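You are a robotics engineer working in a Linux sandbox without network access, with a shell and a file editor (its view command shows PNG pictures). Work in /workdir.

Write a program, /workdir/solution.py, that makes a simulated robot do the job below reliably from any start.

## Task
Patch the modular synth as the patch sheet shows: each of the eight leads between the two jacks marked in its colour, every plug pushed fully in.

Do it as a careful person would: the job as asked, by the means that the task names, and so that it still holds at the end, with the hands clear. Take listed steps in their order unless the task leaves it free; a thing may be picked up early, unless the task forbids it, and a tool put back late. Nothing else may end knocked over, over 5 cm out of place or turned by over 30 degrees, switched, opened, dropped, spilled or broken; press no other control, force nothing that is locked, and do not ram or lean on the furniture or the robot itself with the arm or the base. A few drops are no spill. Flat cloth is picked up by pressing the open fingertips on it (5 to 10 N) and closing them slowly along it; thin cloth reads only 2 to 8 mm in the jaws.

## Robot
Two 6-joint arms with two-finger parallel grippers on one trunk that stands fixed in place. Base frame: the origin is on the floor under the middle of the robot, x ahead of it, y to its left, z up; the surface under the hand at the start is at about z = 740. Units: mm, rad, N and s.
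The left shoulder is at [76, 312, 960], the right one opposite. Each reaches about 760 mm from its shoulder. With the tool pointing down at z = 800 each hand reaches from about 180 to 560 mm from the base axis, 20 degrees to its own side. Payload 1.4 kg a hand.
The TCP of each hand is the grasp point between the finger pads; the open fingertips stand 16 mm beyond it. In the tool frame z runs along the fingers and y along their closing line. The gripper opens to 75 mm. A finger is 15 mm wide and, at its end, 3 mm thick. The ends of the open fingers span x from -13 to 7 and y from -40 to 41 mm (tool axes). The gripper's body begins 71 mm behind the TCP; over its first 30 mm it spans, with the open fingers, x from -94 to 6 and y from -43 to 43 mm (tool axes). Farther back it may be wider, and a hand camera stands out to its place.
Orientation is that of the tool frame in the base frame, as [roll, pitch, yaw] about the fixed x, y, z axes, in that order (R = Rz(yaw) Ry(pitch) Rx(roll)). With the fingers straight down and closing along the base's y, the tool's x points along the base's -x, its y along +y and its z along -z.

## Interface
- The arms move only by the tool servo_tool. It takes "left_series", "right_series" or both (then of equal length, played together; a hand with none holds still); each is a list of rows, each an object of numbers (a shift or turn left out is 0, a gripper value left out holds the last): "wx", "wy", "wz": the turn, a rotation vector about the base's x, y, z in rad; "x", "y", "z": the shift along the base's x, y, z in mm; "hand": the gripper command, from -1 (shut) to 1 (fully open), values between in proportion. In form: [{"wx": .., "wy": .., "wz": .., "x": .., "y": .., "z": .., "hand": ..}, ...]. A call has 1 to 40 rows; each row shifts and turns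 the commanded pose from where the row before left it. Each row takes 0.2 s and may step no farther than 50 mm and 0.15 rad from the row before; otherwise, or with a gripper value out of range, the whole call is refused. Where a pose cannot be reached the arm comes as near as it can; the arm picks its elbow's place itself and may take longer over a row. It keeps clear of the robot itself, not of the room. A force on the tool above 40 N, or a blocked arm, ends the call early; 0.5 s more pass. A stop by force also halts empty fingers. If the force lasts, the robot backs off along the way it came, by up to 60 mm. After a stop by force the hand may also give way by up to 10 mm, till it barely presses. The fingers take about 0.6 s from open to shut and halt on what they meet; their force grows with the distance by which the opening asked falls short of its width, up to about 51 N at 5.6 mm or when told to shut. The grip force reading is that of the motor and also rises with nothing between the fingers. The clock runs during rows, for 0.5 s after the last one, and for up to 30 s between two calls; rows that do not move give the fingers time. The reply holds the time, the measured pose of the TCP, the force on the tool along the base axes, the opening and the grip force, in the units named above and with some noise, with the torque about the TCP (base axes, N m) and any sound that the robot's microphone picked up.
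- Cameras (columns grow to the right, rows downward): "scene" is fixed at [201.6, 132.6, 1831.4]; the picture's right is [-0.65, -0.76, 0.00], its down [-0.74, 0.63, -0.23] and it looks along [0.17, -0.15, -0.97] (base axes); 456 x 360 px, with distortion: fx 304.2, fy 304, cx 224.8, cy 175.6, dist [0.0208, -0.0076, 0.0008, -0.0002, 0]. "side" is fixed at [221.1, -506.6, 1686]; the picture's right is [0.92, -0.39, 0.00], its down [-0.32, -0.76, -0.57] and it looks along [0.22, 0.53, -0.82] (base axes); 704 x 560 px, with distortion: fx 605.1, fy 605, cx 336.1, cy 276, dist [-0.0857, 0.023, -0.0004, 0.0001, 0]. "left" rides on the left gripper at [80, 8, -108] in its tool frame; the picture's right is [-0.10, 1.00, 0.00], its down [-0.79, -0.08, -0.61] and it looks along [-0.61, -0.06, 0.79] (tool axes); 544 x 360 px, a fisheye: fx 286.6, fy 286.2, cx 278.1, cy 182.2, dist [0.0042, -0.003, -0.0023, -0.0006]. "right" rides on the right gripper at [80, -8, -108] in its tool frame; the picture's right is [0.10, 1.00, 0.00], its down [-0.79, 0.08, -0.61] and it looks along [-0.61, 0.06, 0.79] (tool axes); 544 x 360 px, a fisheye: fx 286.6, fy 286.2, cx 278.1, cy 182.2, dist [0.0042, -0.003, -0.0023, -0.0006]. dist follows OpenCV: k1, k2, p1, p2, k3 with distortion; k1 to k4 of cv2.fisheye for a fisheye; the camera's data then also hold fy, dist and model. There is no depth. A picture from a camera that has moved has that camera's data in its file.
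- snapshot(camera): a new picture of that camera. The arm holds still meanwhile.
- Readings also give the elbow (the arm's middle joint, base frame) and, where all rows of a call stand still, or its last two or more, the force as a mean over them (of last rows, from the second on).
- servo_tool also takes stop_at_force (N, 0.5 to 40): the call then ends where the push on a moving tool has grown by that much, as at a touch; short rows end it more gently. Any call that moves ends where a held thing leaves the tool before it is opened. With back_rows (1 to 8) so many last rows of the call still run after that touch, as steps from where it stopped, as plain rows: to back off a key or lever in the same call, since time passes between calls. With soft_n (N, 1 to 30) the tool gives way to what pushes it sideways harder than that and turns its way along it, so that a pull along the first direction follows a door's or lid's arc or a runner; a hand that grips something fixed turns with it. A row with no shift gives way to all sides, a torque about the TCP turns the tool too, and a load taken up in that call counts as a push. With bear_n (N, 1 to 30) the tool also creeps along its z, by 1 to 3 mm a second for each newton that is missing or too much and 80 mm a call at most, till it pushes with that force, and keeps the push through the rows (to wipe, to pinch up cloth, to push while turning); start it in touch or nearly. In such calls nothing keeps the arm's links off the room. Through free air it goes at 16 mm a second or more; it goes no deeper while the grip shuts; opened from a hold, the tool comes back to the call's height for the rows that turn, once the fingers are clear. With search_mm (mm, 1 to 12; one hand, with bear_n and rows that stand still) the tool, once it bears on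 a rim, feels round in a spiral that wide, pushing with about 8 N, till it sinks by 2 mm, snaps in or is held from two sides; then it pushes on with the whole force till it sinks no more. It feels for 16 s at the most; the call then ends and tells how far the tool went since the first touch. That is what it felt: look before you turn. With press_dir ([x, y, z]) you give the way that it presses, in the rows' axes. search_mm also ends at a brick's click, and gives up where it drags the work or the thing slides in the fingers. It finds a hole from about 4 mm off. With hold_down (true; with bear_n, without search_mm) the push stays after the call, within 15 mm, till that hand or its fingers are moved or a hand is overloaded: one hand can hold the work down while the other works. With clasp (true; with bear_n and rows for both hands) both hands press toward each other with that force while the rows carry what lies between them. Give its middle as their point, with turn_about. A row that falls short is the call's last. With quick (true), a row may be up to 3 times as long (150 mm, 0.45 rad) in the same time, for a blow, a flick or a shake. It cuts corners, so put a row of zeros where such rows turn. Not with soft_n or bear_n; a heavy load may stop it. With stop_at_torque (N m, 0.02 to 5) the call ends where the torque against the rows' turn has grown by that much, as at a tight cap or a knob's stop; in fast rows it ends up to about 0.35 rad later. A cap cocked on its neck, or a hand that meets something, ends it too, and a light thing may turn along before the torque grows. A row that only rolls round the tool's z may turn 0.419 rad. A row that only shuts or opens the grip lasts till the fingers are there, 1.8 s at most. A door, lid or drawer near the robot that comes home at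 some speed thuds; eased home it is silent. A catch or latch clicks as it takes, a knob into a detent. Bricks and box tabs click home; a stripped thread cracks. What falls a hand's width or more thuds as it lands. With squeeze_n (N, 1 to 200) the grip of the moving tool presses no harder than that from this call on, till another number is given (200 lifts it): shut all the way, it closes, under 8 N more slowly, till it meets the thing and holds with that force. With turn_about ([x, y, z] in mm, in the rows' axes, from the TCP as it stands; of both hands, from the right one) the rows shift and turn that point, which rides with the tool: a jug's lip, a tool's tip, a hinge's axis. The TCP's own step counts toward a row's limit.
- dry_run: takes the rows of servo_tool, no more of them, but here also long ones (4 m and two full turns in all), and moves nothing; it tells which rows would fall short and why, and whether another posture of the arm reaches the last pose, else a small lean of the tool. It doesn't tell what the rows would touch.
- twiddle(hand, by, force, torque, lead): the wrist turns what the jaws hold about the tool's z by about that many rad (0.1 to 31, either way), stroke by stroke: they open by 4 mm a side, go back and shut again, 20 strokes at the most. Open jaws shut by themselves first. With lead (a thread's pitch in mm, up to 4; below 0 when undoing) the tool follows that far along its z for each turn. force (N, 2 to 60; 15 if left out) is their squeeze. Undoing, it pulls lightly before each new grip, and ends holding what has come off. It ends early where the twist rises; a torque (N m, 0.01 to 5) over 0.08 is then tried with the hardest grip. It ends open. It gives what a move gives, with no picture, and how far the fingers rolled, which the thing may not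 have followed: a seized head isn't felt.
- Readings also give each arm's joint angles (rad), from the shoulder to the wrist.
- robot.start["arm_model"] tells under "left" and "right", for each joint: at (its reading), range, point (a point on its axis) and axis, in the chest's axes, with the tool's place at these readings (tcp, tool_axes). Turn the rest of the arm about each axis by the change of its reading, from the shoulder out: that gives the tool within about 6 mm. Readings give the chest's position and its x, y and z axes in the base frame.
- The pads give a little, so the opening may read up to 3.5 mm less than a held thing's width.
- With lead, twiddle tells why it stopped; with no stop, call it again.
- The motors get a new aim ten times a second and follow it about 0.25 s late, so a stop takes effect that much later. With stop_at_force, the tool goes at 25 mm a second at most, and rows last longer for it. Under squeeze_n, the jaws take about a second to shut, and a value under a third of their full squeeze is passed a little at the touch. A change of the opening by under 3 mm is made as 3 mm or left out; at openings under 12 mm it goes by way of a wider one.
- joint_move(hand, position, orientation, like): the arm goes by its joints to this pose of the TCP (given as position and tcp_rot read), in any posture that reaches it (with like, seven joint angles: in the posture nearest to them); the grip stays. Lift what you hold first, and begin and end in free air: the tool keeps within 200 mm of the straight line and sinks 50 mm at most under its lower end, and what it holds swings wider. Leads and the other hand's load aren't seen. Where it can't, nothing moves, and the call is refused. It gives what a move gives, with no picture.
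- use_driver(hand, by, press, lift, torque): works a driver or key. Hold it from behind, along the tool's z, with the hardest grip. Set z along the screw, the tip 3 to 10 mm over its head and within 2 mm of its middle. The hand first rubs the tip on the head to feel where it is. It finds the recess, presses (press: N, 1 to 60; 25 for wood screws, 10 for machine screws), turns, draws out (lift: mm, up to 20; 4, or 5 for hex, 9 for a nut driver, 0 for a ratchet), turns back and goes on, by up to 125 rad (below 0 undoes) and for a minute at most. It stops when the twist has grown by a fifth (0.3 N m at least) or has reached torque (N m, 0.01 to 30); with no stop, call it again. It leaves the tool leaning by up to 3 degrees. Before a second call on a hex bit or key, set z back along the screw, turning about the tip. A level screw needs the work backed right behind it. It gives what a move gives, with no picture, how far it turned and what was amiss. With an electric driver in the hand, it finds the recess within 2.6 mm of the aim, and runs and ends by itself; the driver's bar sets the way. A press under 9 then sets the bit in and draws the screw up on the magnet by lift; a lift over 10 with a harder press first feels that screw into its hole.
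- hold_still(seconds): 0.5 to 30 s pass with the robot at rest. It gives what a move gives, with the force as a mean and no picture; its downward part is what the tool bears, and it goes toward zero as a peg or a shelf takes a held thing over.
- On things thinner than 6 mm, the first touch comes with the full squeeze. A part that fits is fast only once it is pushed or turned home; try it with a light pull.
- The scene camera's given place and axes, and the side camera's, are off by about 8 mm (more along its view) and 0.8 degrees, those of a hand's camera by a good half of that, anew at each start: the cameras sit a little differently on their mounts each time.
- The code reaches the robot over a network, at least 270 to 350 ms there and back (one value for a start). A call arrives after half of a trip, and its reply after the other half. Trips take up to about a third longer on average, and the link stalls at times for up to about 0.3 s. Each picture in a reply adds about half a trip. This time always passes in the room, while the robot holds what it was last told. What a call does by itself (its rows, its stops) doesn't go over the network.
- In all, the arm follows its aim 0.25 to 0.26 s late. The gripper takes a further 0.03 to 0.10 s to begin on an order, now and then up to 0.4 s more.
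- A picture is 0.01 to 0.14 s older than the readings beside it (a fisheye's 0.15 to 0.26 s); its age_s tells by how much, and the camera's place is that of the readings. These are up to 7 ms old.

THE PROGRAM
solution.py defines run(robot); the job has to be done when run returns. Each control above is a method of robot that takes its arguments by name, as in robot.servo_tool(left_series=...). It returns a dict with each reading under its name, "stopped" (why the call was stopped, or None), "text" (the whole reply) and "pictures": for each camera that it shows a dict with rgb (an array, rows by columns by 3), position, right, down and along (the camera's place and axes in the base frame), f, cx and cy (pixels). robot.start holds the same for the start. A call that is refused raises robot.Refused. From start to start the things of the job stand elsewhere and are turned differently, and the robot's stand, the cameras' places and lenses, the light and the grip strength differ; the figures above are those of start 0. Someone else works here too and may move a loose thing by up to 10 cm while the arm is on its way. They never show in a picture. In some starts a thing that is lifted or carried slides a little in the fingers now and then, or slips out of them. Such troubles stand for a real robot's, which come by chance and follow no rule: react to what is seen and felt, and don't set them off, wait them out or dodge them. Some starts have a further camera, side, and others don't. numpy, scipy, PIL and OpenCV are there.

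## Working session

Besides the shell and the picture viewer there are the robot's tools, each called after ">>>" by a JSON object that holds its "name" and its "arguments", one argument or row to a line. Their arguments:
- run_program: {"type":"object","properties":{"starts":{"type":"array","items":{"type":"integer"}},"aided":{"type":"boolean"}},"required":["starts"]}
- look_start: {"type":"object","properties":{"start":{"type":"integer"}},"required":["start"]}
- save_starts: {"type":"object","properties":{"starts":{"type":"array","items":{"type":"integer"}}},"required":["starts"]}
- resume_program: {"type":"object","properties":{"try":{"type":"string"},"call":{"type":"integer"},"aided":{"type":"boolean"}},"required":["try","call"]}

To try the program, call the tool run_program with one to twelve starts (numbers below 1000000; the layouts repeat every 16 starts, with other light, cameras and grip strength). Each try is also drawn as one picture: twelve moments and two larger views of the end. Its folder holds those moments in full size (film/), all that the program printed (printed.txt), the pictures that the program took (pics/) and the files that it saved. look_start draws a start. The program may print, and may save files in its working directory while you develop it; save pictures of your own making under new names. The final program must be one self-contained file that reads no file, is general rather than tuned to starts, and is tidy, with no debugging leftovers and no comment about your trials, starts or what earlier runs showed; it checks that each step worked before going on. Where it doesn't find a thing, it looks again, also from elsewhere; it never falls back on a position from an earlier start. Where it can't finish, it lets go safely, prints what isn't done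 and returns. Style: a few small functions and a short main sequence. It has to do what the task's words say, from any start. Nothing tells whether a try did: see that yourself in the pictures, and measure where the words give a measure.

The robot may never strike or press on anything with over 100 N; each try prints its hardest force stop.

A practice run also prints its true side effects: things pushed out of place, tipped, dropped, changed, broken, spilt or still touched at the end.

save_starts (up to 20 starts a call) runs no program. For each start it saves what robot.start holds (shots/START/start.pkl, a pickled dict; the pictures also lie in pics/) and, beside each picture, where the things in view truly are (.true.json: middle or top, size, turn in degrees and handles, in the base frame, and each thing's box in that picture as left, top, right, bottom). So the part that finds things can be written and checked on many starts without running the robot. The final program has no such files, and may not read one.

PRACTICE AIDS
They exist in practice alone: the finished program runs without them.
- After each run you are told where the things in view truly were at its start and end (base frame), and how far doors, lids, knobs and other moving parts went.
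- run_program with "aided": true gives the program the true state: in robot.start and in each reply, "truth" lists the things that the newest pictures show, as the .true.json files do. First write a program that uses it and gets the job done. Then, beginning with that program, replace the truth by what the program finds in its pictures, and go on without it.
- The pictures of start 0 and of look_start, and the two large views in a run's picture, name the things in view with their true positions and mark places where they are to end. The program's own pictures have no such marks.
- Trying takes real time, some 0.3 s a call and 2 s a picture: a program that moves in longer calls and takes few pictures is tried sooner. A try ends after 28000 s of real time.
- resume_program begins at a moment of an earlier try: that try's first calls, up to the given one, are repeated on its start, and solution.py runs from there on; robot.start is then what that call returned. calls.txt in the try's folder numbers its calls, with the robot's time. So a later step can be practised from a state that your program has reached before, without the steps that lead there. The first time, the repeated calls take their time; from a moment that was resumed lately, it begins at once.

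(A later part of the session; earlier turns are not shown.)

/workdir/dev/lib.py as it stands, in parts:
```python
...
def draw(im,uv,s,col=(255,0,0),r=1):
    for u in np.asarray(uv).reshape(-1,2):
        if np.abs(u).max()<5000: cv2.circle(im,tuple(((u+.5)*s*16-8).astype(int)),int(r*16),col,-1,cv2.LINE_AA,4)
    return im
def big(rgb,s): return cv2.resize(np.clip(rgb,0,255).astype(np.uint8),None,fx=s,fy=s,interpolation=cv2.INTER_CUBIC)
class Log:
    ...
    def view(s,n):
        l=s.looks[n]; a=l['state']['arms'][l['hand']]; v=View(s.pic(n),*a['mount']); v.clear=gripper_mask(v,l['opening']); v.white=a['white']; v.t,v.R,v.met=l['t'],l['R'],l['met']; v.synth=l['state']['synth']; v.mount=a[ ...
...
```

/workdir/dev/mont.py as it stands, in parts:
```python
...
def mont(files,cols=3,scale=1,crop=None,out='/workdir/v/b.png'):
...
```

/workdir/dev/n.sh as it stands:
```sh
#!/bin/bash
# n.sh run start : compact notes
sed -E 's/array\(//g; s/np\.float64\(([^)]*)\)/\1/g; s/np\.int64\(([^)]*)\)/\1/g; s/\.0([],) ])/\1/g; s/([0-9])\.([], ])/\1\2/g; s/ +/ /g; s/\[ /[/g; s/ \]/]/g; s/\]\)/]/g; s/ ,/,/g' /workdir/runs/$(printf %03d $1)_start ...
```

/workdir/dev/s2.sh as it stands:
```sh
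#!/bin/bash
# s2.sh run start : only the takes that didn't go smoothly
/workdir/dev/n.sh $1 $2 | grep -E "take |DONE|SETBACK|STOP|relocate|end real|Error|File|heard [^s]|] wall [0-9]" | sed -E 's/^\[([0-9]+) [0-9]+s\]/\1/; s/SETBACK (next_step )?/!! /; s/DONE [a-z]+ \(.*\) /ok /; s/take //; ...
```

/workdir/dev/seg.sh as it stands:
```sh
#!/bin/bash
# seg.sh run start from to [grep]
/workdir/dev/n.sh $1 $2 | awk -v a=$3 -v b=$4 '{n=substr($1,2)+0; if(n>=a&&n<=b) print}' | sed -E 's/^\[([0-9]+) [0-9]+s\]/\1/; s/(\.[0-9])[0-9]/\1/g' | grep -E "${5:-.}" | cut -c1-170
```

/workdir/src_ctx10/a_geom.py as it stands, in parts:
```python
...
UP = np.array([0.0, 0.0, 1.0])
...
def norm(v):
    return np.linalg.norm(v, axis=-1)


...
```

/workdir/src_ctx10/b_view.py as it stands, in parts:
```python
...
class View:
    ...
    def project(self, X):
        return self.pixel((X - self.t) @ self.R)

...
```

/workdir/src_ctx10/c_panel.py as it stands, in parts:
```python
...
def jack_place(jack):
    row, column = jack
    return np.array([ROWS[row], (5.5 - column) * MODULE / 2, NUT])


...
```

```bash
cd /workdir/dev; cat t87.py; cat t85.py; for s in 30 32 33 36 38 41 46 51 55 58; do echo "== $s"; ./s2.sh 30 $s; done
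```

```text
# last clear crops of the purple, black and pink plugs of each start (one row per start)
from lib import *
import re,subprocess
rows=[]
for r in [x for a in sys.argv[1].split(',') for x in (runs(int(a)) if ':' not in a else [a])]:
    L=Log(r); txt=subprocess.run(['./n.sh',*r.split(':')],capture_output=True,text=True).stdout
    done={(int(m[3]),int(m[4])):(int(m[1]),m[2]) for m in re.finditer(r'\[(\d+) \d+s\] DONE (\w+) \((\d), (\d+)\)',txt)}
    ims=[]
    for j,c in (((0,7),'purple'),((1,9),'purple'),((0,8),'black'),((1,10),'black'),((0,6),'pink'),((1,11),'pink')):
        C=[]
        for n,l in L.looks.items():
            if j not in done or l['met']<90 or (n<done[j][0] and not(l['caller']=='sits_home' and n>done[j][0]-4)): continue
            sy=l['state']['synth']; hole=sy[0]+sy[1]@jack_place(j)
            if norm(l['t']-hole)<260: C.append((n,hole,(l['t']-hole)[2]/norm(l['t']-hole)))
        pick=([C[-1],min(C,key=lambda c:c[2])] if C else [])
        for k in range(2):
            im=np.zeros((130,100,3),np.uint8)
            if pick:
                n,hole,_=pick[k]; v=L.view(n); to=unit((v.t-hole)*[1,1,0]); X=hole+4.5*to+np.arange(18,-8,-.2)[:130,None,None]*UP+np.arange(-10,10,.2)[None,:,None]*np.cross(UP,to)
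                im=sample(v.rgb,v.project(X)); im=np.clip(im*min(3,230/np.percentile(im,99)),0,255).astype(np.uint8); im[90,:12]=im[90,-12:]=(255,0,0)
                cv2.putText(im,f"{r.split(':')[1]} {'FB'[j[0]]}{j[1]} {n}",(1,10),0,.36,(0,255,255),1)
            ims.append(im)
    rows.append(np.hstack(ims))
cv2.imwrite('/workdir/v/b.png',np.vstack(rows)[...,::-1])
from lib import *
L=Log(sys.argv[1]); j=(int(sys.argv[2]),int(sys.argv[3])); ims=[]; S=int(sys.argv[5]) if len(sys.argv)>5 else 40
for n in map(int,sys.argv[4].split(',')):
    v=L.view(n); hole=v.synth[0]+v.synth[1]@jack_place(j); uv=v.project(hole); c=v.project(hole+10*UP).round().astype(int)
    im=draw(big(v.rgb,3),uv,3,(0,255,255),2); im=np.pad(im,((600,600),(600,600),(0,0)))[600+3*(c[1]-S):600+3*(c[1]+S),600+3*(c[0]-S):600+3*(c[0]+S)][::-1,::-1].copy()
    ims.append(cv2.putText(im,f'{n} {v.met}',(2,12),0,.45,(255,255,0)))
mont(ims,1260//(6*S))
== 30
395 relocate orange R;646 green R 0.3 [-42 12];776 !! did not snap in;777 !! lay_down there is no place to lay the p;889 green R 0.3 [-51 73];893 !! is no longer there;904 green R 0.3 [-53 68];1025 STOP  3 (right hand):  42 N (the readings;1025 !! nudge [] a move was stopped;1028 ok;1258 purple R 0.7 [-12 -12];1264 !! is no longer there;1271 relocate purple R;1297 purple R 0.7 [-103 68];1398 ok;1474 black R 1.10 [-64 48];1485 !! was missed;1498 black R 1.10 [-61 53];1510 !! was missed;1522 relocate black R;1552 black R 1.10 [-73 66];1666 STOP  3 (right hand):  63 N (the readings;1666 !! nudge [] a move was stopped;1674 !! does not stand in its jack;1749 black R 1.10 [-119 137];1753 !! is no longer there;1832 relocate black R;1836 !! is no longer there;1950 relocate black R;1954 !! is no longer there;2081 black R 1.10 [46 -68];2085 !! is no longer there;2173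 black R 1.10 [46 -67];2177 !! is no longer there;2265 black R 1.10 [-111 169];2269 !! is no longer there;2344 black R 1.10 [87 -138];2348 !! is no longer there;2467 black R 1.10 [257 15];2478 !! was missed;2549 !! a pose is out of reach;2554 pink L 0.6 [11 318];2609 !! does not stand in its jack;2686 pink R 0.6 [-81 -103];2813 ok;2927 black R 1.10 [257 18];2931 !! is no longer there;3044 black R 1.10 [216 0];3048 !! is no longer there;3175 black R 1.10 [264 13];3186 !! was missed;3195 !! a pose is out of reach;3319 black R 1.10 [256 84];3323 !! is no longer there; File "solution.py", line 1037, in measured_pl; File "solution.py", line 995, in look_at; File "solution.py", line 1794, in look; File "solution.py", line 826, in look; File "solution.py", line 736, in picture; File "solution.py", line 1778, in f; if Proxy.n > CALLS: raise RuntimeError('call ;RuntimeError: call cap;3401 end real 11789.86;
== 32
167 yellow R 1.4 [-114 -272];270 ok;445 relocate orange L;475 orange L 0.0 [-66 100];545 !! does not stand in its jack;557 orange L 0.0 [-3 19];561 STOP  4 (left hand):  51 N (the readings a;561 !! a move was stopped;589 orange L 0.0 [71 135];601 !! was missed;608 orange L 0.0 [91 118];620 !! was missed;629 relocate orange L;638 !! was missed;645 relocate orange L;652 STOP  7 (left hand):  41 N (the readings a;652 !! a move was stopped;661 orange L 0.0 [89 107];670 !! was missed;677 orange L 0.0 [88 101];686 !! was missed;697 orange L 0.0 [87 102];706 !! was missed;713 orange L 0.0 [86 99];722 !! was missed;735 orange L 0.0 [86 101];744 !! was missed;751 !! no plug can be reached;1009 blue R 0.5 [-64 -79];1110 !! the hole was not found;1346 black R 0.8 [99 -219];1406 !! the hole was not found;1424 black R 0.8 [-120 -83];1569 !! does not stand in its jack;1578 black L 0.8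 [-116 -5];1673 STOP  3 (left hand):  42 N (the readings ;1673 !! nudge [] a move was stopped;1676 ok;1699 relocate black R;1725 relocate black R;1755 black R 1.10 [-89 -97];1769 !! cannot be brought to the jack as it is;1785 black R 1.10 [-90 -91];1797 !! cannot be brought to the jack as it is;1817 black L 1.10 [-92 -92];1831 !! cannot be brought to the jack as it is;2030 pink R 1.11 [-36 9];2130 ok False;2135 orange L 0.0 [88 99];2144 !! was missed;2180 relocate orange L;2192 !! was missed;2208 relocate orange L;2216 STOP  5 (left hand):  46 N (the readings ;2216 !! a move was stopped;2227 orange L 0.0 [87 103];2236 STOP  1 (left hand):  43 N (the readings ;2236 !! a move was stopped;2245 orange L 0.0 [87 103];2254 !! was missed;2261 !! no plug can be reached;2267 relocate orange L;2271 !! lies otherwise than it seemed;2277 orange L 0.0 [84 104];2286 !! was missed;2300 orange L 0.0 [85 103];2312 !! was missed;2319 orange L 0.0 [87 102];2328 !! was missed;2337 !! no plug can be reached;2341 !! no plug can be reached;2352 !! no plug can be reached;2359 !! no plug can be reached;2365 !! no plug can be reached;2369 orange L 0.0 [85 105];2378 !! was missed;2387 !! no plug can be reached;2398 !! no plug can be reached;2407 !! a pose is out of reach;2426 !! no plug can be reached;2437 relocate orange L;2463 orange L 0.0 [-65 85];2708 !! did not snap in;2709 !! lay_down there is no place to lay the ;2719 orange L 0.0 [-57 100];2725 !! is no longer there;2734 orange L 0.0 [-64 59];2740 !! is no longer there;2748 orange L 0.0 [-93 88];2760 !! was missed;2769 orange L 0.0 [-108 83];2780 !! was missed;2791 orange L 0.0 [-107 73];2877 !! cannot be brought to the jack as it is;2896 orange L 0.0 [-58 78];2902 !! is no longer there;2906 end real 11278.85;
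== 33
106 relocate red R;426 orange L 0.0 [-43 90];438 !! the grip is too shallow;453 orange L 0.0 [-55 102];554 !! does not stand in its jack;572 orange L 0.0 [41 138];599 !! cannot be brought to the jack as it is ;615 orange L 0.0 [-52 106];767 !! did not snap in;988 blue L 1.8 [83 366];994 !! is no longer there;996 STOP  3 (left hand):  40 N (the readings a;996 !! let_go [] a move was stopped;1089 blue R 0.5 [-90 -67];1261 ok;1550 pink L 0.6 [-147 287];1653 ok;1726 end real 6598.73;
== 36
384 orange L 0.0 [-46 18];501 ok;1296 end real 4773.94;
== 38
109 relocate red R;307 yellow L 0.2 [-75 84];334 !! cannot be brought to the jack as it is ;350 yellow R 0.2 [-65 99];362 !! the grip is too shallow;476 relocate orange R;743 green R 0.3 [-36 -73];754 !! the grip is too shallow;768 green R 0.3 [-69 -90];827 !! does not stand in its jack;836 relocate green L;864 green L 0.3 [-57 -37];966 ok;968 relocate blue L;1496 pink R 1.11 [-56 -57];1637 !! did not snap in;1666 end real 6696.78;
== 41
245 relocate yellow R;472 orange L 0.0 [-65 66];572 ok;807 blue L 0.5 [-42 -47];928 ok;1293 pink R 0.6 [-41 18];1437 ok;1438 end real 5697.31;
== 46
316 relocate orange R;564 green R 0.3 [-71 -69];683 ok False;760 blue R 0.5 [-63 -91];965 ok;1257 pink L 0.6 [-61 298];1397 ok;1461 end real 5676.22;
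== 51
430 orange L 0.0 [-56 87];559 ok;701 blue L 1.8 [93 316];805 ok;1152 relocate black R;1179 black R 1.10 [-87 -94];1279 ok;1282 pink L 1.11 [-89 381];1339 !! the hole was not found;1356 pink L 1.11 [-102 331];1413 !! the hole was not found;1516 relocate pink L;1544 relocate pink R;1570 relocate pink R;1596 pink R 0.6 [-56 -84];1756 ok;1757 end real 6910.35;
== 55
602 relocate blue L;709 wall 11.31 R 5.03 [0.34 0 -0.94] 5.63 -4.6;726 wall 10.29 R 5.03 [0.34 0 -0.94] 5.63 -5.7;1061 relocate black L;1159 pink L 0.6 [-86 310];1264 ok;1272 relocate pink L;1301 pink L 1.11 [-78 88];1437 STOP  3 (left hand): the arm was blocked;;1437 !! nudge [] a move was stopped;1481 ok;1482 end real 5906.79;
== 58
326 !! the cord was missed;637 relocate blue L;662 blue L 1.8 [-63 233];673 !! was missed;1211 pink R 1.11 [-40 -86];1348 !! did not snap in;1442 !! did not snap in;1443 !! lay_down there is no place to lay the ;1453 pink R 1.11 [-82 -102];1464 !! was missed;1535 end real 6203.42;
```

```bash
cd /workdir/dev; python t87.py 30; python -c "
import cv2; im=cv2.imread('/workdir/v/b.png'); print(im.shape)"
```

```text
(1300, 1200, 3)/workdir/dev/t87.py:20: RuntimeWarning: divide by zero encountered in scalar divide
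  im=sample(v.rgb,v.project(X)); im=np.clip(im*min(3,230/np.percentile(im,99)),0,255).astype(np.uint8); im[90,:12]=im[90,-12:]=(255,0,0)
```

View /workdir/v/b.png

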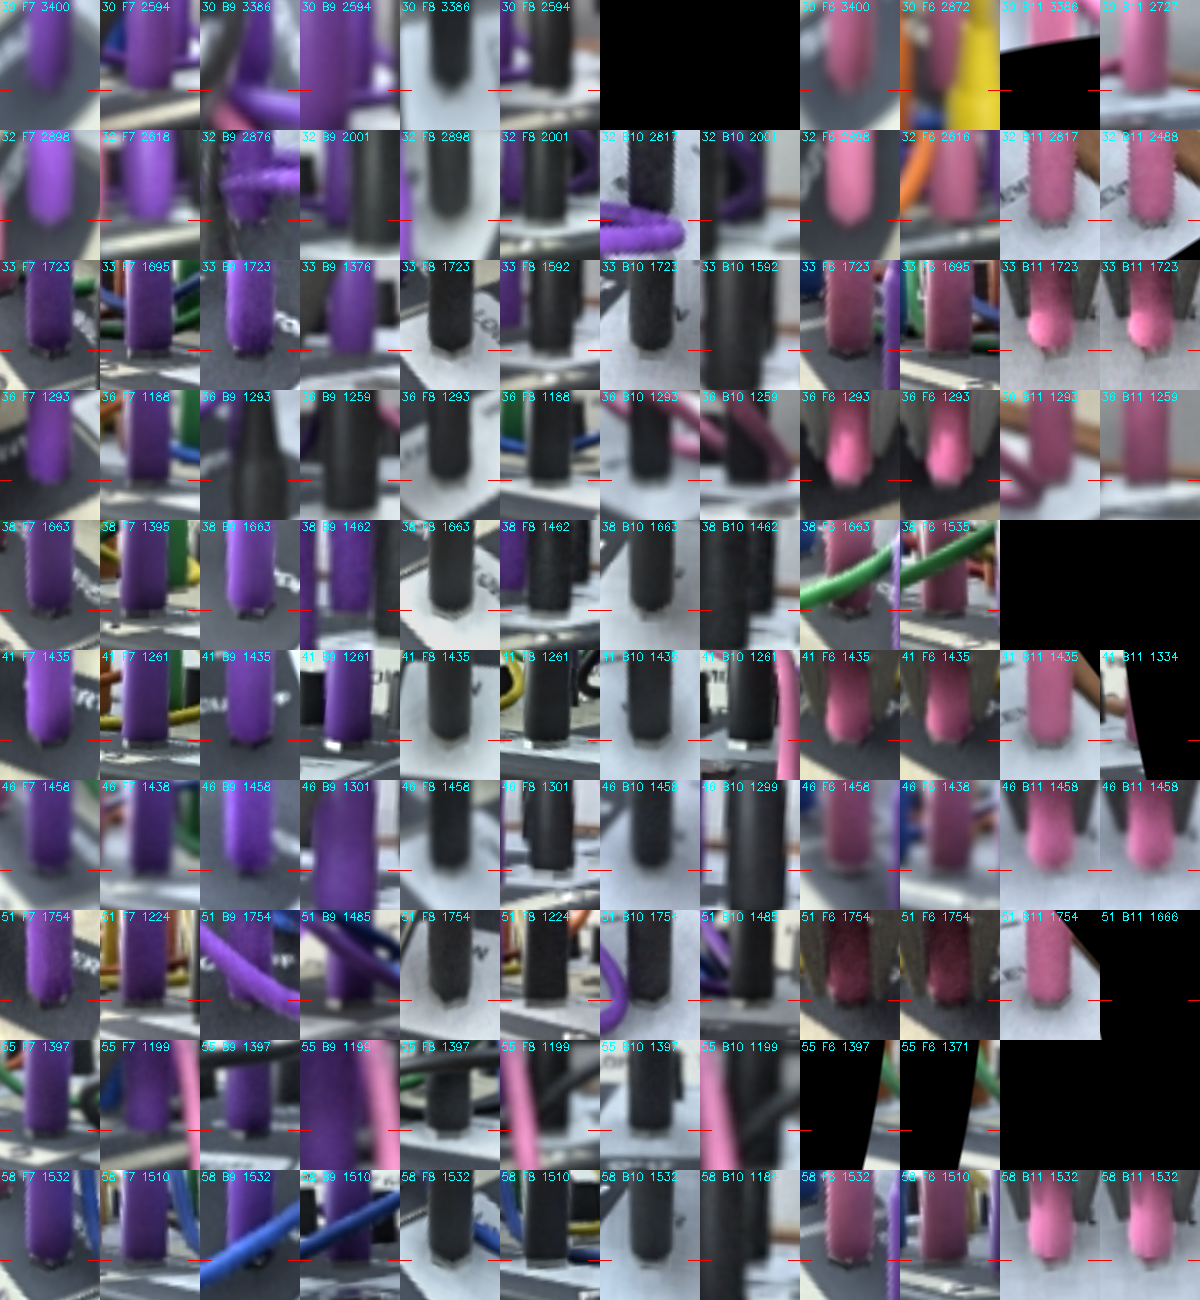

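```bash
cd /workdir/dev; ./seg.sh 30 30 646 1030 "take|opening|plan|side|SETBACK|upright|push|after|foot|heard|DONE|STOP|found|lay|regrip" | cut -c1-150
```

```text
646 found green [([442, -77, 763], -171, 44, 0.7)] [] None
646 take green right (0, 3) [-42 12]
657 opening 8.6 tip [22.9 0 20.7] slant 60.5 cost 2.4 way [0.6 0.1 -0.7] short -4.5 28 twist 0.0
659 plan (0, 3) right az 36.1 lean 54.5 cost 2.2 eye 28.3
672 side 0.0 0.4 1 2.7 -4.5 0.3 []
672 plan (0, 3) right az 36.1 lean 54.0 cost 0.7 eye 29.9
683 push True [0.3 0.0 -1.7] cmd [0 0 -4.5] felt [2.7 1.4 3.1] []
685 push True [0.4 0.3 -4.2] cmd [0 0 -9] felt [2.9 2.6 4.9] []
687 push True [1.2 0.6 -7.8] cmd [0.8 0.7 -13.5] felt [2 2.7 8.2] []
691 upright 20.0
694 regrip [0.9 -2.5 -0.0]
696 regrip [1.0 -1.9 0.1]
698 regrip [0.4 -1.0 0.0]
701 push True [-0.1 -0.5 -8.0] cmd [0 0 -4.5] felt [2.2 -0.5 8.7] []
703 push True [-0.1 -0.6 -8.8] cmd [0.6 -0.1 -9] felt [-0.7 -1 11.3] []
705 push True [-0.2 -0.5 -9.4] cmd [0.4 -0.4 -13.5] felt [-0.6 -0.7 14.9] []
707 push True [-0.4 -0.3 -11.4] cmd [0.2 -0.6 -18] felt [-0.3 0.4 19.5] []
709 push True [-0.4 -0.2 -12.1] cmd [0.1 -0.5 -22.5] felt [0.6 0.6 25.2] []
711 push True [-0.5 -0.3 -12.3] cmd [0.3 -0.3 -27] felt [-0.6 -0.1 25] []
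713 push True [-0.4 -0.2 -12.4] cmd [0.1 -0.3 -31.5] felt [-0.7 -0.4 29.6] []
719 regrip [-2.7 -4.1 -11]
721 regrip [-3.6 -3.7 -5.2]
723 regrip [-3.5 -2.5 -0.9]
725 regrip [-1.2 -0.0 1.3]
728 push True [-0.8 -0.1 -8.0] cmd [0 0 -4.5] felt [2.3 0.8 5.1] []
730 push True [-0.8 -0.2 -8.0] cmd [0.6 0.2 -9] felt [1 0.6 9.5] []
732 push True [-0.8 -0.1 -8.0] cmd [0.9 0.4 -13.5] felt [-1.1 -2.3 12.1] []
734 push True [-0.8 -0.3 -8.0] cmd [0.6 -0.2 -18] felt [-2.2 -1.6 16.1] []
736 push True [-0.8 -0.1 -8.1] cmd [-0 -0.7 -22.5] felt [0.8 0.1 21.2] []
738 push True [-0.8 -0.2 -8.3] cmd [0.2 -0.7 -27] felt [-1.3 0 24.7] []
740 push True [-0.8 -0.1 -8.3] cmd [-0.1 -0.7 -31.5] felt [1.2 0.6 25.3] []
742 push True [-0.9 -0.2 -8.3] cmd [0.2 -0.5 -36] felt [2.7 1.8 29.3] []
744 push True [-0.8 -0.1 -8.4] cmd [1.0 0 -40.5] felt [3.5 2 34.1] []
748 foot (0, 3) 153 0.0
751 regrip [0.1 1.3 0.0]
754 push True [0.7 0.7 -8.2] cmd [0 0 -4.5] felt [2.8 0.8 4.3] []
756 push True [0.6 0.6 -8.1] cmd [0.8 0.2 -9] felt [1.4 0.5 9.1] []
758 push True [0.7 0.6 -8.2] cmd [1.2 0.3 -13.5] felt [-1.3 -2.9 10.6] []
760 push True [0.6 0.6 -8.2] cmd [0.8 -0.4 -18] felt [1.5 1.5 16.3] []
762 push True [0.7 0.6 -8.3] cmd [1.3 -0.0 -22.5] felt [-1.8 -1 19.8] []
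764 push True [0.6 0.6 -8.3] cmd [0.7 -0.3 -27] felt [-1.8 -1 24.3] []
766 push True [0.7 0.6 -8.4] cmd [0.2 -0.6 -31.5] felt [1.1 0.4 25.3] []
768 push True [0.6 0.6 -8.4] cmd [0.5 -0.5 -36] felt [3.2 1.7 28.3] []
770 push True [0.6 0.6 -8.5] cmd [1.5 0 -40.5] felt [0 -0.9 33] []
774 foot (0, 3) 147 0.0
776 SETBACK next_step ['green'] the plug did not snap in
777 SETBACK lay_down ['green'] there is no place to lay the plug
793 found green [] [] None
805 found green [] [] None
817 found green [] [] None
825 found green [] [] None
837 found green [] [] None
849 found green [] [] None
861 found green [] [] green
873 found green [] [] green
885 found green [] [] green
889 found green [([422, -19, 753], 138, 18, 0.8)] [] green
889 take green right (0, 3) [-51 73]
893 SETBACK next_step ['green'] the plug is no longer there
904 found green [([393, -57, 753], 134, 25, 0.7)] [] None
904 take green right (0, 3) [-53 68]
915 opening 8.2 tip [13.7 0 26.8] slant 54.3 cost 4.8 way [0 0 -1] short 4.6 34 twist -39.6
917 plan (0, 3) right az 35.5 lean 52.3 cost 0.8 eye 30.2
930 side 12.6 0.3 2 -2.4 12 0.3 []
930 plan (0, 3) right az 35.5 lean 58.3 cost 3.4 eye 27.2
937 push True [-0.1 -0.0 -1.7] cmd [0 0 -4.5] felt [2.8 1.6 2.7] []
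939 push True [0.3 0.0 -3.8] cmd [0 0 -9] felt [1.3 1 7] []
941 push True [-0.5 -0.4 -7.4] cmd [0.3 0.3 -13.5] felt [1.7 0.9 11.9] []
945 upright 20.0
948 regrip [-4.2 -0.1 2.6]
950 regrip [0.6 -0.2 0.2]
953 push True [0.3 0.3 -7.4] cmd [0 0 -4.5] felt [-0.4 1.2 5.2] []
955 push True [0.2 0.3 -7.5] cmd [-0.1 0.3 -9] felt [1.7 0.5 12.2] []
957 push True [0.4 0.3 -8.4] cmd [0.3 0.5 -13.5] felt [-1.5 -0.3 15.8] []
959 push True [0.1 0.3 -10.0] cmd [-0.0 0.4 -18] felt [-2.4 -1.1 18.4] []
961 push True [0.3 0.2 -11.0] cmd [-0.7 0.0 -22.5] felt [0.9 0.6 24.3] []
963 push True [0.1 0.2 -11.2] cmd [-0.5 0.2 -27] felt [0.7 0.5 27.2] []
969 regrip [-1.8 -2.2 -6.0]
971 regrip [-2.5 -1.9 -2.1]
973 regrip [-1.5 -1.3 -0.2]
975 regrip [-1.2 -0.9 -1.2]
979 push True [-1.2 -0.5 -10.6] cmd [0 0 -4.5] felt [0.7 0.4 3] []
981 push True [-1.1 -0.6 -10.5] cmd [0.2 0.1 -9] felt [-1.9 -1.3 6.7] []
983 push True [-1.2 -0.6 -10.6] cmd [-0.3 -0.2 -13.5] felt [0.2 -0.4 10.3] []
985 push True [-1.1 -0.7 -10.6] cmd [-0.3 -0.3 -18] felt [1.7 1.9 18.1] []
987 push True [-1.1 -0.6 -10.7] cmd [0.2 0.1 -22.5] felt [-0.1 -0.7 21.3] []
989 push True [-1.1 -0.7 -10.8] cmd [0.1 -0.0 -27] felt [0.3 1.1 24] []
991 push True [-1.1 -0.7 -10.9] cmd [0.2 0.3 -31.5] felt [1.1 -0.1 25.7] []
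993 push True [-1.1 -0.8 -10.9] cmd [0.6 0.2 -36] felt [2.3 0.8 28] []
995 push True [-1.1 -0.7 -11.0] cmd [1.2 0.5 -40.5] felt [0.6 -0.6 33.9] []
999 foot (0, 3) 142 0.4039038500886493
1002 regrip [-0.1 2.2 2.1]
1004 regrip [-0.0 1.6 2.2]
1006 regrip [0.7 0.4 2.3]
1008 regrip [-0.2 -0.4 0.1]
1011 push True [-0.2 0.0 -9.0] cmd [0 0 -4.5] felt [-2.1 -2 5.4] []
1013 push True [-0.2 0.0 -9.0] cmd [-0.6 -0.6 -9] felt [0.7 0.4 11] []
1015 push True [-0.1 -0.0 -9.1] cmd [-0.4 -0.4 -13.5] felt [-0.1 0.3 16] []
1017 push True [-0.1 0.0 -9.1] cmd [-0.4 -0.3 -18] felt [1.1 -0.2 21.2] []
1019 push True [-0.1 -0.0 -9.3] cmd [-0.1 -0.4 -22.5] felt [-0.3 0.2 24] []
1021 push True [-0.1 -0 -9.4] cmd [-0.2 -0.3 -27] felt [1.6 0.9 25.3] []
1023 push True [-0.1 -0.0 -9.5] cmd [0.2 -0.1 -31.5] felt [1.1 0.6 28.7] []
1024 heard snap
1025 STOP stopped in row 3 (right hand): the force on the tool passed its limit at 42 N (the readings are from after the stop); the commanded pose is 
1025 SETBACK nudge [] a move was stopped
1025 after [6.2 5.2 0.0] [-2.5 -1.7 16.6]
1026 foot (0, 3) 142 0.524371917300026
1028 DONE green (0, 3) True
```

```bash
cd /workdir/dev; python - <<'E'
from lib import *
L=Log('30:30'); print([n for n in sorted(L.looks) if 660<n<780 or 925<n<1060])
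E
python t85.py 30:30 0 3 680,686,698,712,718,724,748,774,936,950,962,974,999,1008,1026 50
```

```text
[662, 664, 665, 667, 668, 670, 671, 674, 676, 678, 680, 683, 685, 687, 694, 696, 698, 701, 703, 705, 707, 709, 711, 713, 719, 721, 723, 725, 728, 730, 732, 734, 736, 738, 740, 742, 744, 748, 751, 754, 756, 758, 760, 762, 764, 766, 768, 770, 774, 776, 926, 928, 929, 932, 934, 937, 939, 941, 948, 950, 953, 955, 957, 959, 961, 963, 969, 971, 973, 975, 979, 981, 983, 985, 987, 989, 991, 993, 995, 999, 1002, 1004, 1006, 1008, 1011, 1013, 1015, 1017, 1019, 1021, 1023, 1026, 1031, 1033, 1035, 1037, 1050, 1052, 1053, 1055, 1056, 1058, 1059]Traceback (most recent call last):
  File "/workdir/dev/t85.py", line 4, in <module>
    v=L.view(n); hole=v.synth[0]+v.synth[1]@jack_place(j); uv=v.project(hole); c=v.project(hole+10*UP).round().astype(int)
  File "/workdir/dev/lib.py", line 29, in view
    l=s.looks[n]; a=l['state']['arms'][l['hand']]; v=View(s.pic(n),*a['mount']); v.clear=gripper_mask(v,l['opening']); v.white=a['white']; v.t,v.R,v.met=l['t'],l['R'],l['met']; v.synth=l['state']['synth']; v.mount=a['mount']; return v
      ~~~~~~~^^^
KeyError: 686
```

```bash
cd /workdir/dev; python t85.py 30:30 0 3 680,687,698,713,719,725,748,774,937,950,963,975,999,1008,1026,1031 50
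```

```text
(no output)
```

View /workdir/v/b.png

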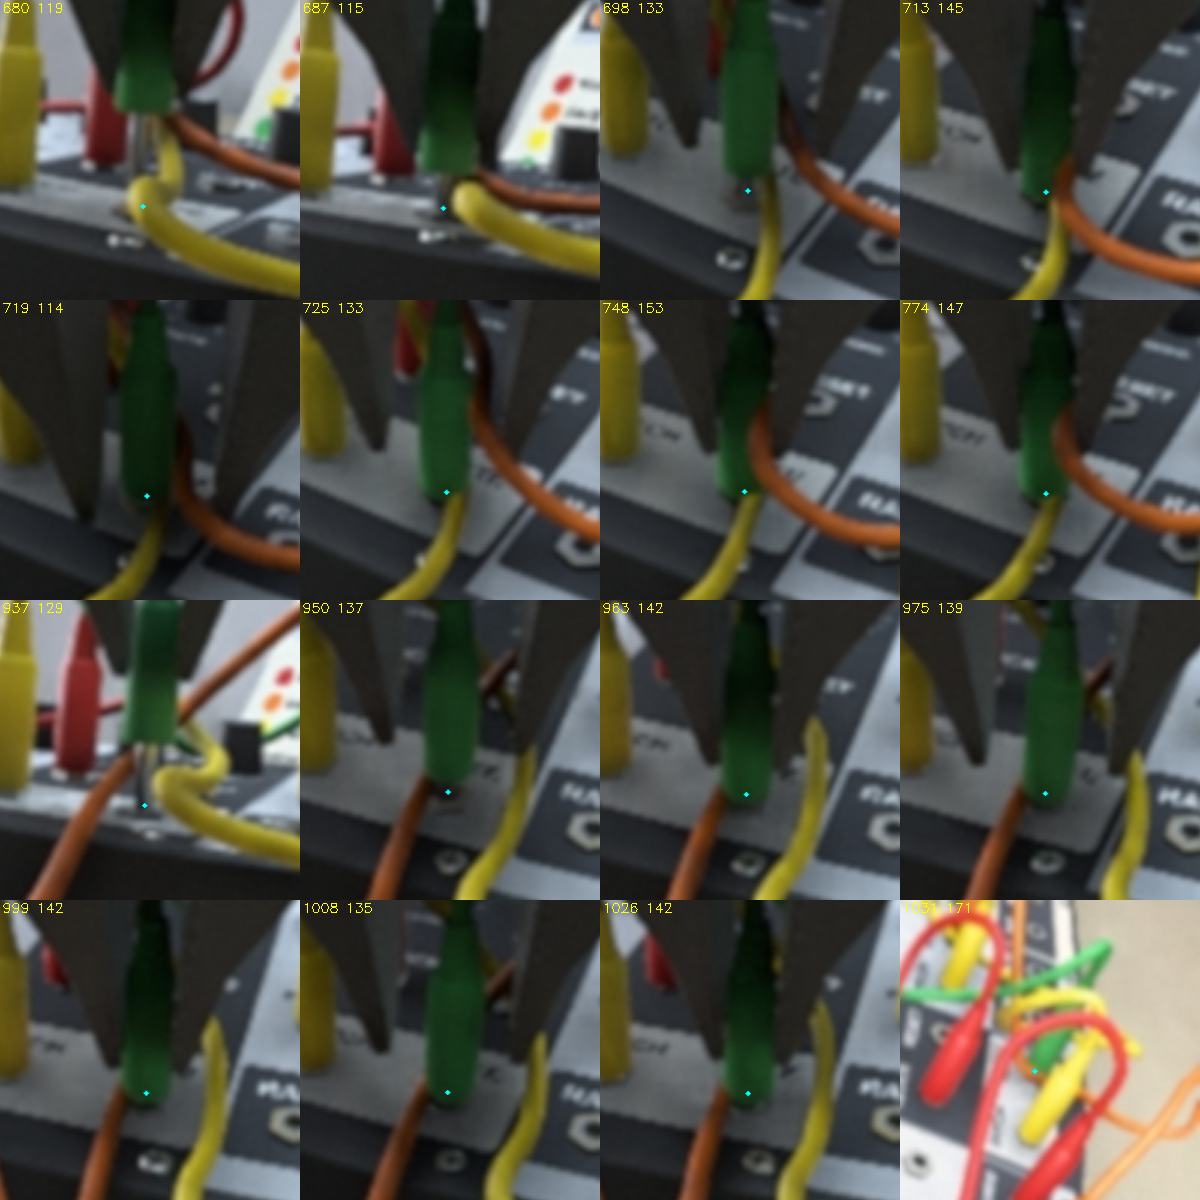

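```bash
cd /workdir/dev; ./seg.sh 30 30 1552 1760 "take|opening|plan|side|SETBACK|upright|push|after|foot|heard|DONE|STOP|found|lay|regrip|hover|check" | cut -c1-130
```

```text
1552 found black [([396, -120, 747], 115, 14, 0.6)] [] None
1552 take black right (1, 10) [-73 66]
1564 opening 8.6 tip [14.1 0 27.2] slant 54.2 cost 1.0 way [0 0 -1] short 5.2 16 twist -4.9
1566 plan (1, 10) right az 20.2 lean 52.2 cost 0.3 eye 31.1
1579 side 1.1 0.5 1 -1.4 18 0.1 []
1580 plan (1, 10) right az 20.2 lean 52.2 cost 0.3 eye 31.1
1593 side 1.2 0.5 1 0 -6 0.4 []
1593 plan (1, 10) right az 20.2 lean 48.2 cost 0.2 eye 42.6
1595 hover [1.6 0.9 6.2]
1597 hover [0.0 0.6 2.8]
1600 push True [0.5 0.0 -1.4] cmd [0 0 -4.5] felt [0.2 -0.3 1.8] []
1602 push True [0.3 0.0 -2.5] cmd [0 0 -9] felt [0.2 -1 9.5] []
1608 hover [-3.3 -0.5 0.6]
1610 hover [-1.7 0.9 2.7]
1612 hover [-0.6 0.2 3.4]
1615 push True [0.5 0.1 -1.0] cmd [0 0 -4.5] felt [2.8 1.5 2] []
1617 push True [0.4 0.0 -2.3] cmd [0 0 -9] felt [-1.5 -1.1 9.5] []
1623 hover [-1.3 -0.0 3.1]
1625 hover [-1.7 -1.6 2.3]
1627 hover [0.8 0.0 4.2]
1629 hover [0.3 -0.0 2.6]
1632 push True [-0.1 -0.2 -0.7] cmd [0 0 -4.5] felt [0.5 0 3.2] []
1634 push True [0.4 0.1 -2.1] cmd [0 0 -9] felt [2.5 1.2 5.4] []
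1636 push True [0.3 0.0 -3.3] cmd [0 0 -13.5] felt [1.3 0.5 12.2] []
1638 push True [0.0 -0.0 -3.6] cmd [0.3 0.1 -18] felt [0 0.6 17.1] []
1642 upright 20.0
1645 regrip [-4.5 -3.6 2.8]
1647 regrip [-2.3 -2.1 -0.3]
1649 regrip [-1.8 -0.9 -3.8]
1651 regrip [-1.4 -0.9 -1.7]
1655 push True [3.5 4.3 -2.3] cmd [0 0 -4.5] felt [-2.3 -0.9 1.5] []
1657 push True [4.7 5.0 -3.0] cmd [0 0 -9] felt [2.6 0.3 6.8] []
1659 push True [7.2 5.7 -4.6] cmd [0.7 0.0 -13.5] felt [0.9 0.4 8.1] []
1661 push True [10.8 7.7 -7.7] cmd [1.0 0.2 -18] felt [0.3 0 9.8] []
1663 push True [14.3 8.3 -11.5] cmd [1.1 0.2 -22.5] felt [-0.7 0.7 13.1] []
1665 push True [14.2 9.0 -11.7] cmd [0.9 0.4 -27] felt [-0.7 -0.4 21.5] []
1666 STOP stopped in row 3 (right hand): the force on the tool passed its limit at 63 N (the readings are from after the stop); th
1666 SETBACK nudge [] a move was stopped
1669 regrip [-6.1 -0.5 -5.3]
1671 regrip [-2.2 -0.5 -0.7]
1673 regrip [-1.4 -0.4 -1.1]
1674 SETBACK next_step ['black'] the plug does not stand in its jack
1687 found black [([597, -236, 805], -38, 46, 0.5)] [] None
1695 found black [] [] None
1707 found black [] [] None
1715 found black [] [] None
1725 found black [] [] None
1737 found black [] [] None
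1749 found black [([329, -70, 769], -85, 47, 0.6)] [] black
1749 take black right (1, 10) [-119 137]
1753 SETBACK next_step ['black'] the plug is no longer there
1758 check synth 205 [1.0 -1.3 0.7]
```

```bash
cd /workdir/dev; cat > t96.py <<'E'
# crops at the 'foot' looks and the regrip before them for failing presses: run:start,row,col,a,b ...
from lib import *
ims=[]; S=50
for spec in sys.argv[1:]:
    r,row,col,a,b=spec.split(','); L=Log(r); j=(int(row),int(col))
    ns=[n for n in sorted(L.looks) if int(a)<=n<=int(b) and L.looks[n]['met']>0 and norm(L.looks[n]['t']-L.looks[n]['state']['synth'][0]-L.looks[n]['state']['synth'][1]@jack_place(j))<190]
    for n in [ns[int(i)] for i in np.linspace(0,len(ns)-1,6)]:
        v=L.view(n); hole=v.synth[0]+v.synth[1]@jack_place(j); uv=v.project(hole); c=v.project(hole+10*UP).round().astype(int)
        im=draw(big(v.rgb,2),uv,2,(0,255,255),2); im=np.pad(im,((600,600),(600,600),(0,0)))[600+2*(c[1]-S):600+2*(c[1]+S),600+2*(c[0]-S):600+2*(c[0]+S)][::-1,::-1].copy()
        ims.append(cv2.putText(im,f'{r} {n} {v.met}',(2,12),0,.45,(255,255,0)))
mont(ims,6)
E
python t96.py 30:32,0,0,2600,2708 30:33,0,0,660,767 30:38,1,11,1540,1666 30:58,1,11,1260,1348 30:58,1,11,1350,1442 30:30,1,10,1600,1674
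```

```text
(no output)
```

View /workdir/v/b.png

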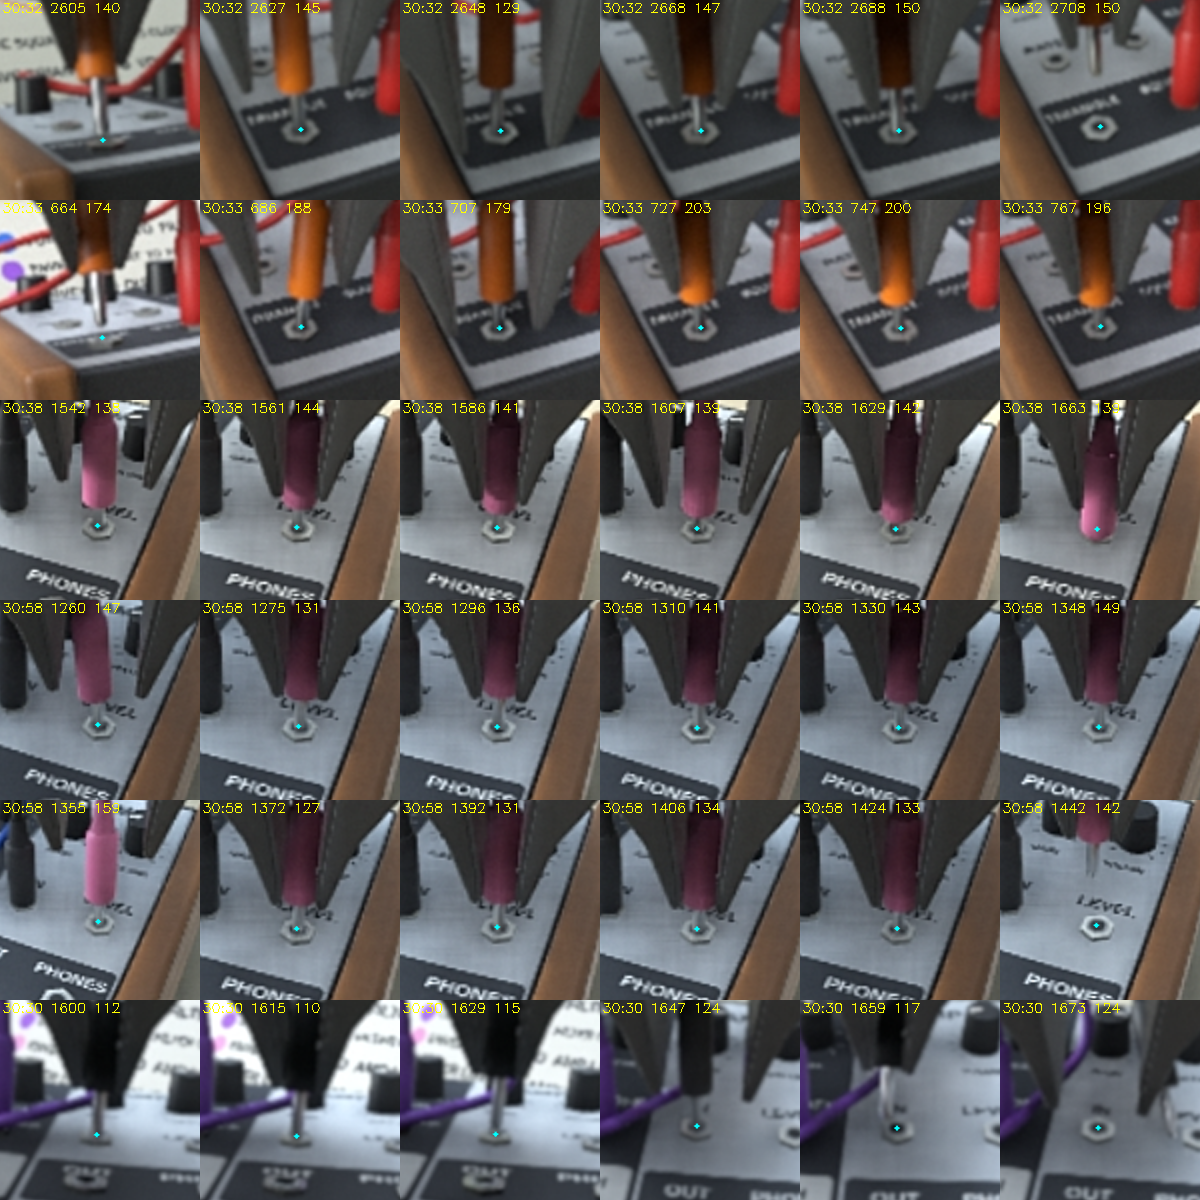

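```bash
cd /workdir/dev; ./seg.sh 30 58 1211 1535 "take|opening|plan|side|SETBACK|upright|push|after|foot|heard|DONE|STOP|lay|regrip" | sed -E 's/push True //; s/cmd \[[^]]* ([^ ]+)\]/c\1/; s/ \[\]$//' | cut -c1-100 | paste -sd'|' | fold -w 4000
```

```text
1211 take pink right (1, 11) [-40 -86]|1223 opening 8.6 tip [14.3 0 27.0] slant 54.6 cost 4.9 way [0 -0 -1] short 3.3 34 twist 36.1|1225 plan (1, 11) right az 14.6 lean 52.6 cost 0.4 eye 34.3|1238 side 3.2 0.7 1 -4.6 6 0.6|1238 plan (1, 11) right az 14.6 lean 56.6 cost 1.5 eye 27.4|1247 [0.7 0.1 -0.5] c-4.5 felt [1.1 -1.3 4.3]|1249 [1.1 0.3 -2.6] c-9 felt [3 0.9 6.4]|1251 [0.5 -0.5 -3.7] c-13.5 felt [0 0.7 11.5]|1253 [0.4 0.2 -4.0] c-18 felt [-3 -0.8 19]|1257 upright 20.0|1260 regrip [-5.2 -0.6 2.8]|1262 regrip [-2.4 -0.5 -0.4]|1264 regrip [-1.2 -0.7 -1.3]|1267 [-0.3 -0.2 -6.0] c-4.5 felt [-1.4 -0.3 5.2]|1269 [-0.4 -0.4 -6.0] c-9 felt [-3.7 0 8]|1271 [-0.4 -0.3 -6.5] c-13.5 felt [-0.7 -0.6 11.5]|1273 [-0.5 -0.4 -6.7] c-18 felt [0.1 -0.1 18.2]|1275 [-0.5 -0.3 -6.7] c-22.5 felt [-0.4 -0.3 21]|1277 [-0.5 -0.4 -6.8] c-27 felt [0 1.3 24.6]|1279 [-0.7 -0.4 -6.7] c-31.5 felt [2.8 -0.4 25.4]|1281 [-0.6 -0.4 -6.8] c-36 felt [-2.2 -0.4 28.3]|1287 regrip [0.1 -1.8 -4.7]|1289 regrip [-0.5 -1.0 -4.2]|1291 regrip [-1.6 -0.8 -2.3]|1293 regrip [-1.6 -0.7 0.3]|1296 [-2.0 -0.5 -6] c-4.5 felt [-0.1 0.1 0.6]|1298 [-2.1 -0.8 -6.2] c-9 felt [1.9 1 7.6]|1300 [-2.2 -0.6 -7] c-13.5 felt [-0.4 -1.7 11.3]|1302 [-2.2 -0.9 -7.3] c-18 felt [1.2 0.2 15.9]|1304 [-2.2 -0.8 -7.4] c-22.5 felt [-0.1 0.3 20.6]|1306 [-2.2 -0.9 -7.5] c-27 felt [-1.5 -0.4 24.2]|1308 [-2.4 -0.8 -7.4] c-31.5 felt [-0.2 -0.4 26.6]|1310 [-2.3 -0.9 -7.4] c-36 felt [3.2 0.1 27.7]|1312 [-2.4 -0.8 -7.4] c-40.5 felt [-1.9 -0.3 32.4]|1316 foot (1, 11) 130 0.0|1319 regrip [-1.9 -2.2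 1.5]|1321 regrip [-0.8 -1.5 0.8]|1324 [-0.8 -0.4 -6.8] c-4.5 felt [-3.6 -0.7 2.1]|1326 [-0.8 -0.5 -6.9] c-9 felt [-0.1 0.2 5.2]|1328 [-0.8 -0.4 -7.1] c-13.5 felt [1.5 -0.1 11.6]|1330 [-1.0 -0.5 -7.2] c-18 felt [0.8 -0.4 17.8]|1332 [-0.9 -0.5 -7.3] c-22.5 felt [-0.9 -0.1 21.7]|1334 [-0.9 -0.5 -7.3] c-27 felt [-0.5 -0.1 25.6]|1336 [-0.9 -0.4 -7.3] c-31.5 felt [-2.1 -0.8 24.6]|1338 [-1.0 -0.5 -7.3] c-36 felt [2.7 1.3 26.9]|1340 [-0.9 -0.4 -7.4] c-40.5 felt [3.2 0.7 31.6]|1342 [-1.0 -0.5 -7.4] c-45 felt [0.7 -0.4 34.8]|1346 foot (1, 11) 147 0.0|1348 SETBACK next_step ['pink'] the plug did not snap in|1356 upright 20.0|1359 regrip [-0.7 0.1 3.5]|1361 regrip [1.1 1.0 0.7]|1364 [1.2 -0.0 -8.7] c-4.5 felt [-1.2 -0.1 4.9]|1366 [1.1 -0.0 -9.2] c-9 felt [-2.8 -0.8 8.6]|1368 [1.0 -0.0 -9.9] c-13.5 felt [-1.8 -0.4 14.3]|1370 [0.9 -0.1 -10.0] c-18 felt [0.6 0.9 20.2]|1372 [0.9 -0.0 -10.1] c-22.5 felt [-0.6 0.2 22.1]|1374 [0.8 -0.0 -10.0] c-27 felt [2 0.5 25]|1376 [0.9 -0.0 -10.1] c-31.5 felt [1.9 0.7 26.7]|1382 regrip [-2.7 -1.6 -5.9]|1384 regrip [-3.3 -1.8 -4.2]|1386 regrip [-3.0 -0.6 -1.6]|1388 regrip [-2.2 -0.5 -0.8]|1392 [-0.5 -0.2 -8.7] c-4.5 felt [1.9 1 4.6]|1394 [-0.6 -0.3 -8.6] c-9 felt [-3 -1 4.7]|1396 [-0.7 -0.3 -9.1] c-13.5 felt [1.6 -0.1 11.1]|1398 [-0.7 -0.4 -9.7] c-18 felt [0.7 0.1 17.1]|1400 [-0.8 -0.4 -9.7] c-22.5 felt [-0.7 -0.2 20.3]|1402 [-1.0 -0.5 -9.6] c-27 felt [-0.4 -0.5 25.4]|1404 [-1.0 -0.4 -9.6] c-31.5 felt [1.5 0.1 26.7]|1406 [-1 -0.5 -9.7] c-36 felt [-1.3 -0.7 27.3]|1408 [-0.9 -0.5 -9.8] c-40.5 felt [-1.9 0.6 31]|1412 foot (1, 11) 130 0.0|1415 regrip [-1.2 -1.8 3.4]|1417 regrip [-1.1 -1.3 0.5]|1420 [-1.0 -0.4 -8.8] c-4.5 felt [-0.5 -0.5 5.7]|1422 [-1.1 -0.6 -8.9] c-9 felt [-5.7 -1.5 8.6]|1424 [-1.4 -0.5 -8.9] c-13.5 felt [-4.2 -1.4 12.4]|1426 [-1.3 -0.6 -9.0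] c-18 felt [2 0.3 17]|1428 [-1.2 -0.6 -9.2] c-22.5 felt [-1.1 -0.4 20.6]|1430 [-1.3 -0.7 -9.2] c-27 felt [3.4 0.8 24.7]|1432 [-1.4 -0.6 -9.4] c-31.5 felt [-0.5 -1 23.7]|1434 [-1.4 -0.7 -9.5] c-36 felt [1.9 0.6 26.9]|1436 [-1.4 -0.6 -9.7] c-40.5 felt [2.4 0.9 32]|1440 foot (1, 11) 129 0.0|1442 SETBACK next_step ['pink'] the plug did not snap in|1443 SETBACK lay_down ['pink'] there is no place to lay the plug|1453 take pink right (1, 11) [-82 -102]|1464 opening 0 tip [11.9 0 25.7] slant 53.9 cost 1.0 way [0 -0 -1] short 13.5 16 twist -1.9|1464 SETBACK next_step ['pink'] the plug was missed|1471 take pink right (1, 11) [-101 -111]|1482 opening 8.3 ti
p [13.3 0 26.6] slant 54.1 cost 1.0 way [0 -0 -1] short 8.6 16 twist -4.0|1484 plan (1, 11) right az 14.6 lean 52.1 cost 0.9 eye 34.6|1497 side 5.5 0.8 1 -1.4 4.5 0.7|1497 plan (1, 11) right az 14.6 lean 56.6 cost 0.8 eye 28.5|1504 [-0.3 0.6 -0.6] c-4.5 felt [-0.1 0.1 5]|1506 [0.2 0.3 -2.3] c-9 felt [6.2 2 3.7]|1508 [-0.8 0.2 -5.1] c-13.5 felt [9 3 4.7]|1510 [-1.9 -0.7 -7.5] c-18 felt [5.9 1.2 10.1]|1514 upright 20.0|1517 regrip [-0.6 -2.6 4.9]|1519 regrip [0.6 -0.9 -0.0]|1522 [0.5 -0.1 -7.9] c-4.5 felt [-2.6 -0.4 4.8]|1524 [0.5 -0.2 -8.5] c-9 felt [1.6 -0.6 10.8]|1526 [0.2 -0.2 -9.3] c-13.5 felt [-0.7 -0.2 13.2]|1527 heard snap|1528 after [-4.2 -1.2 -15.8] [0.1 -0.6 21.1]|1532 foot (1, 11) 121 1.0|1534 DONE pink (1, 11) True
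```

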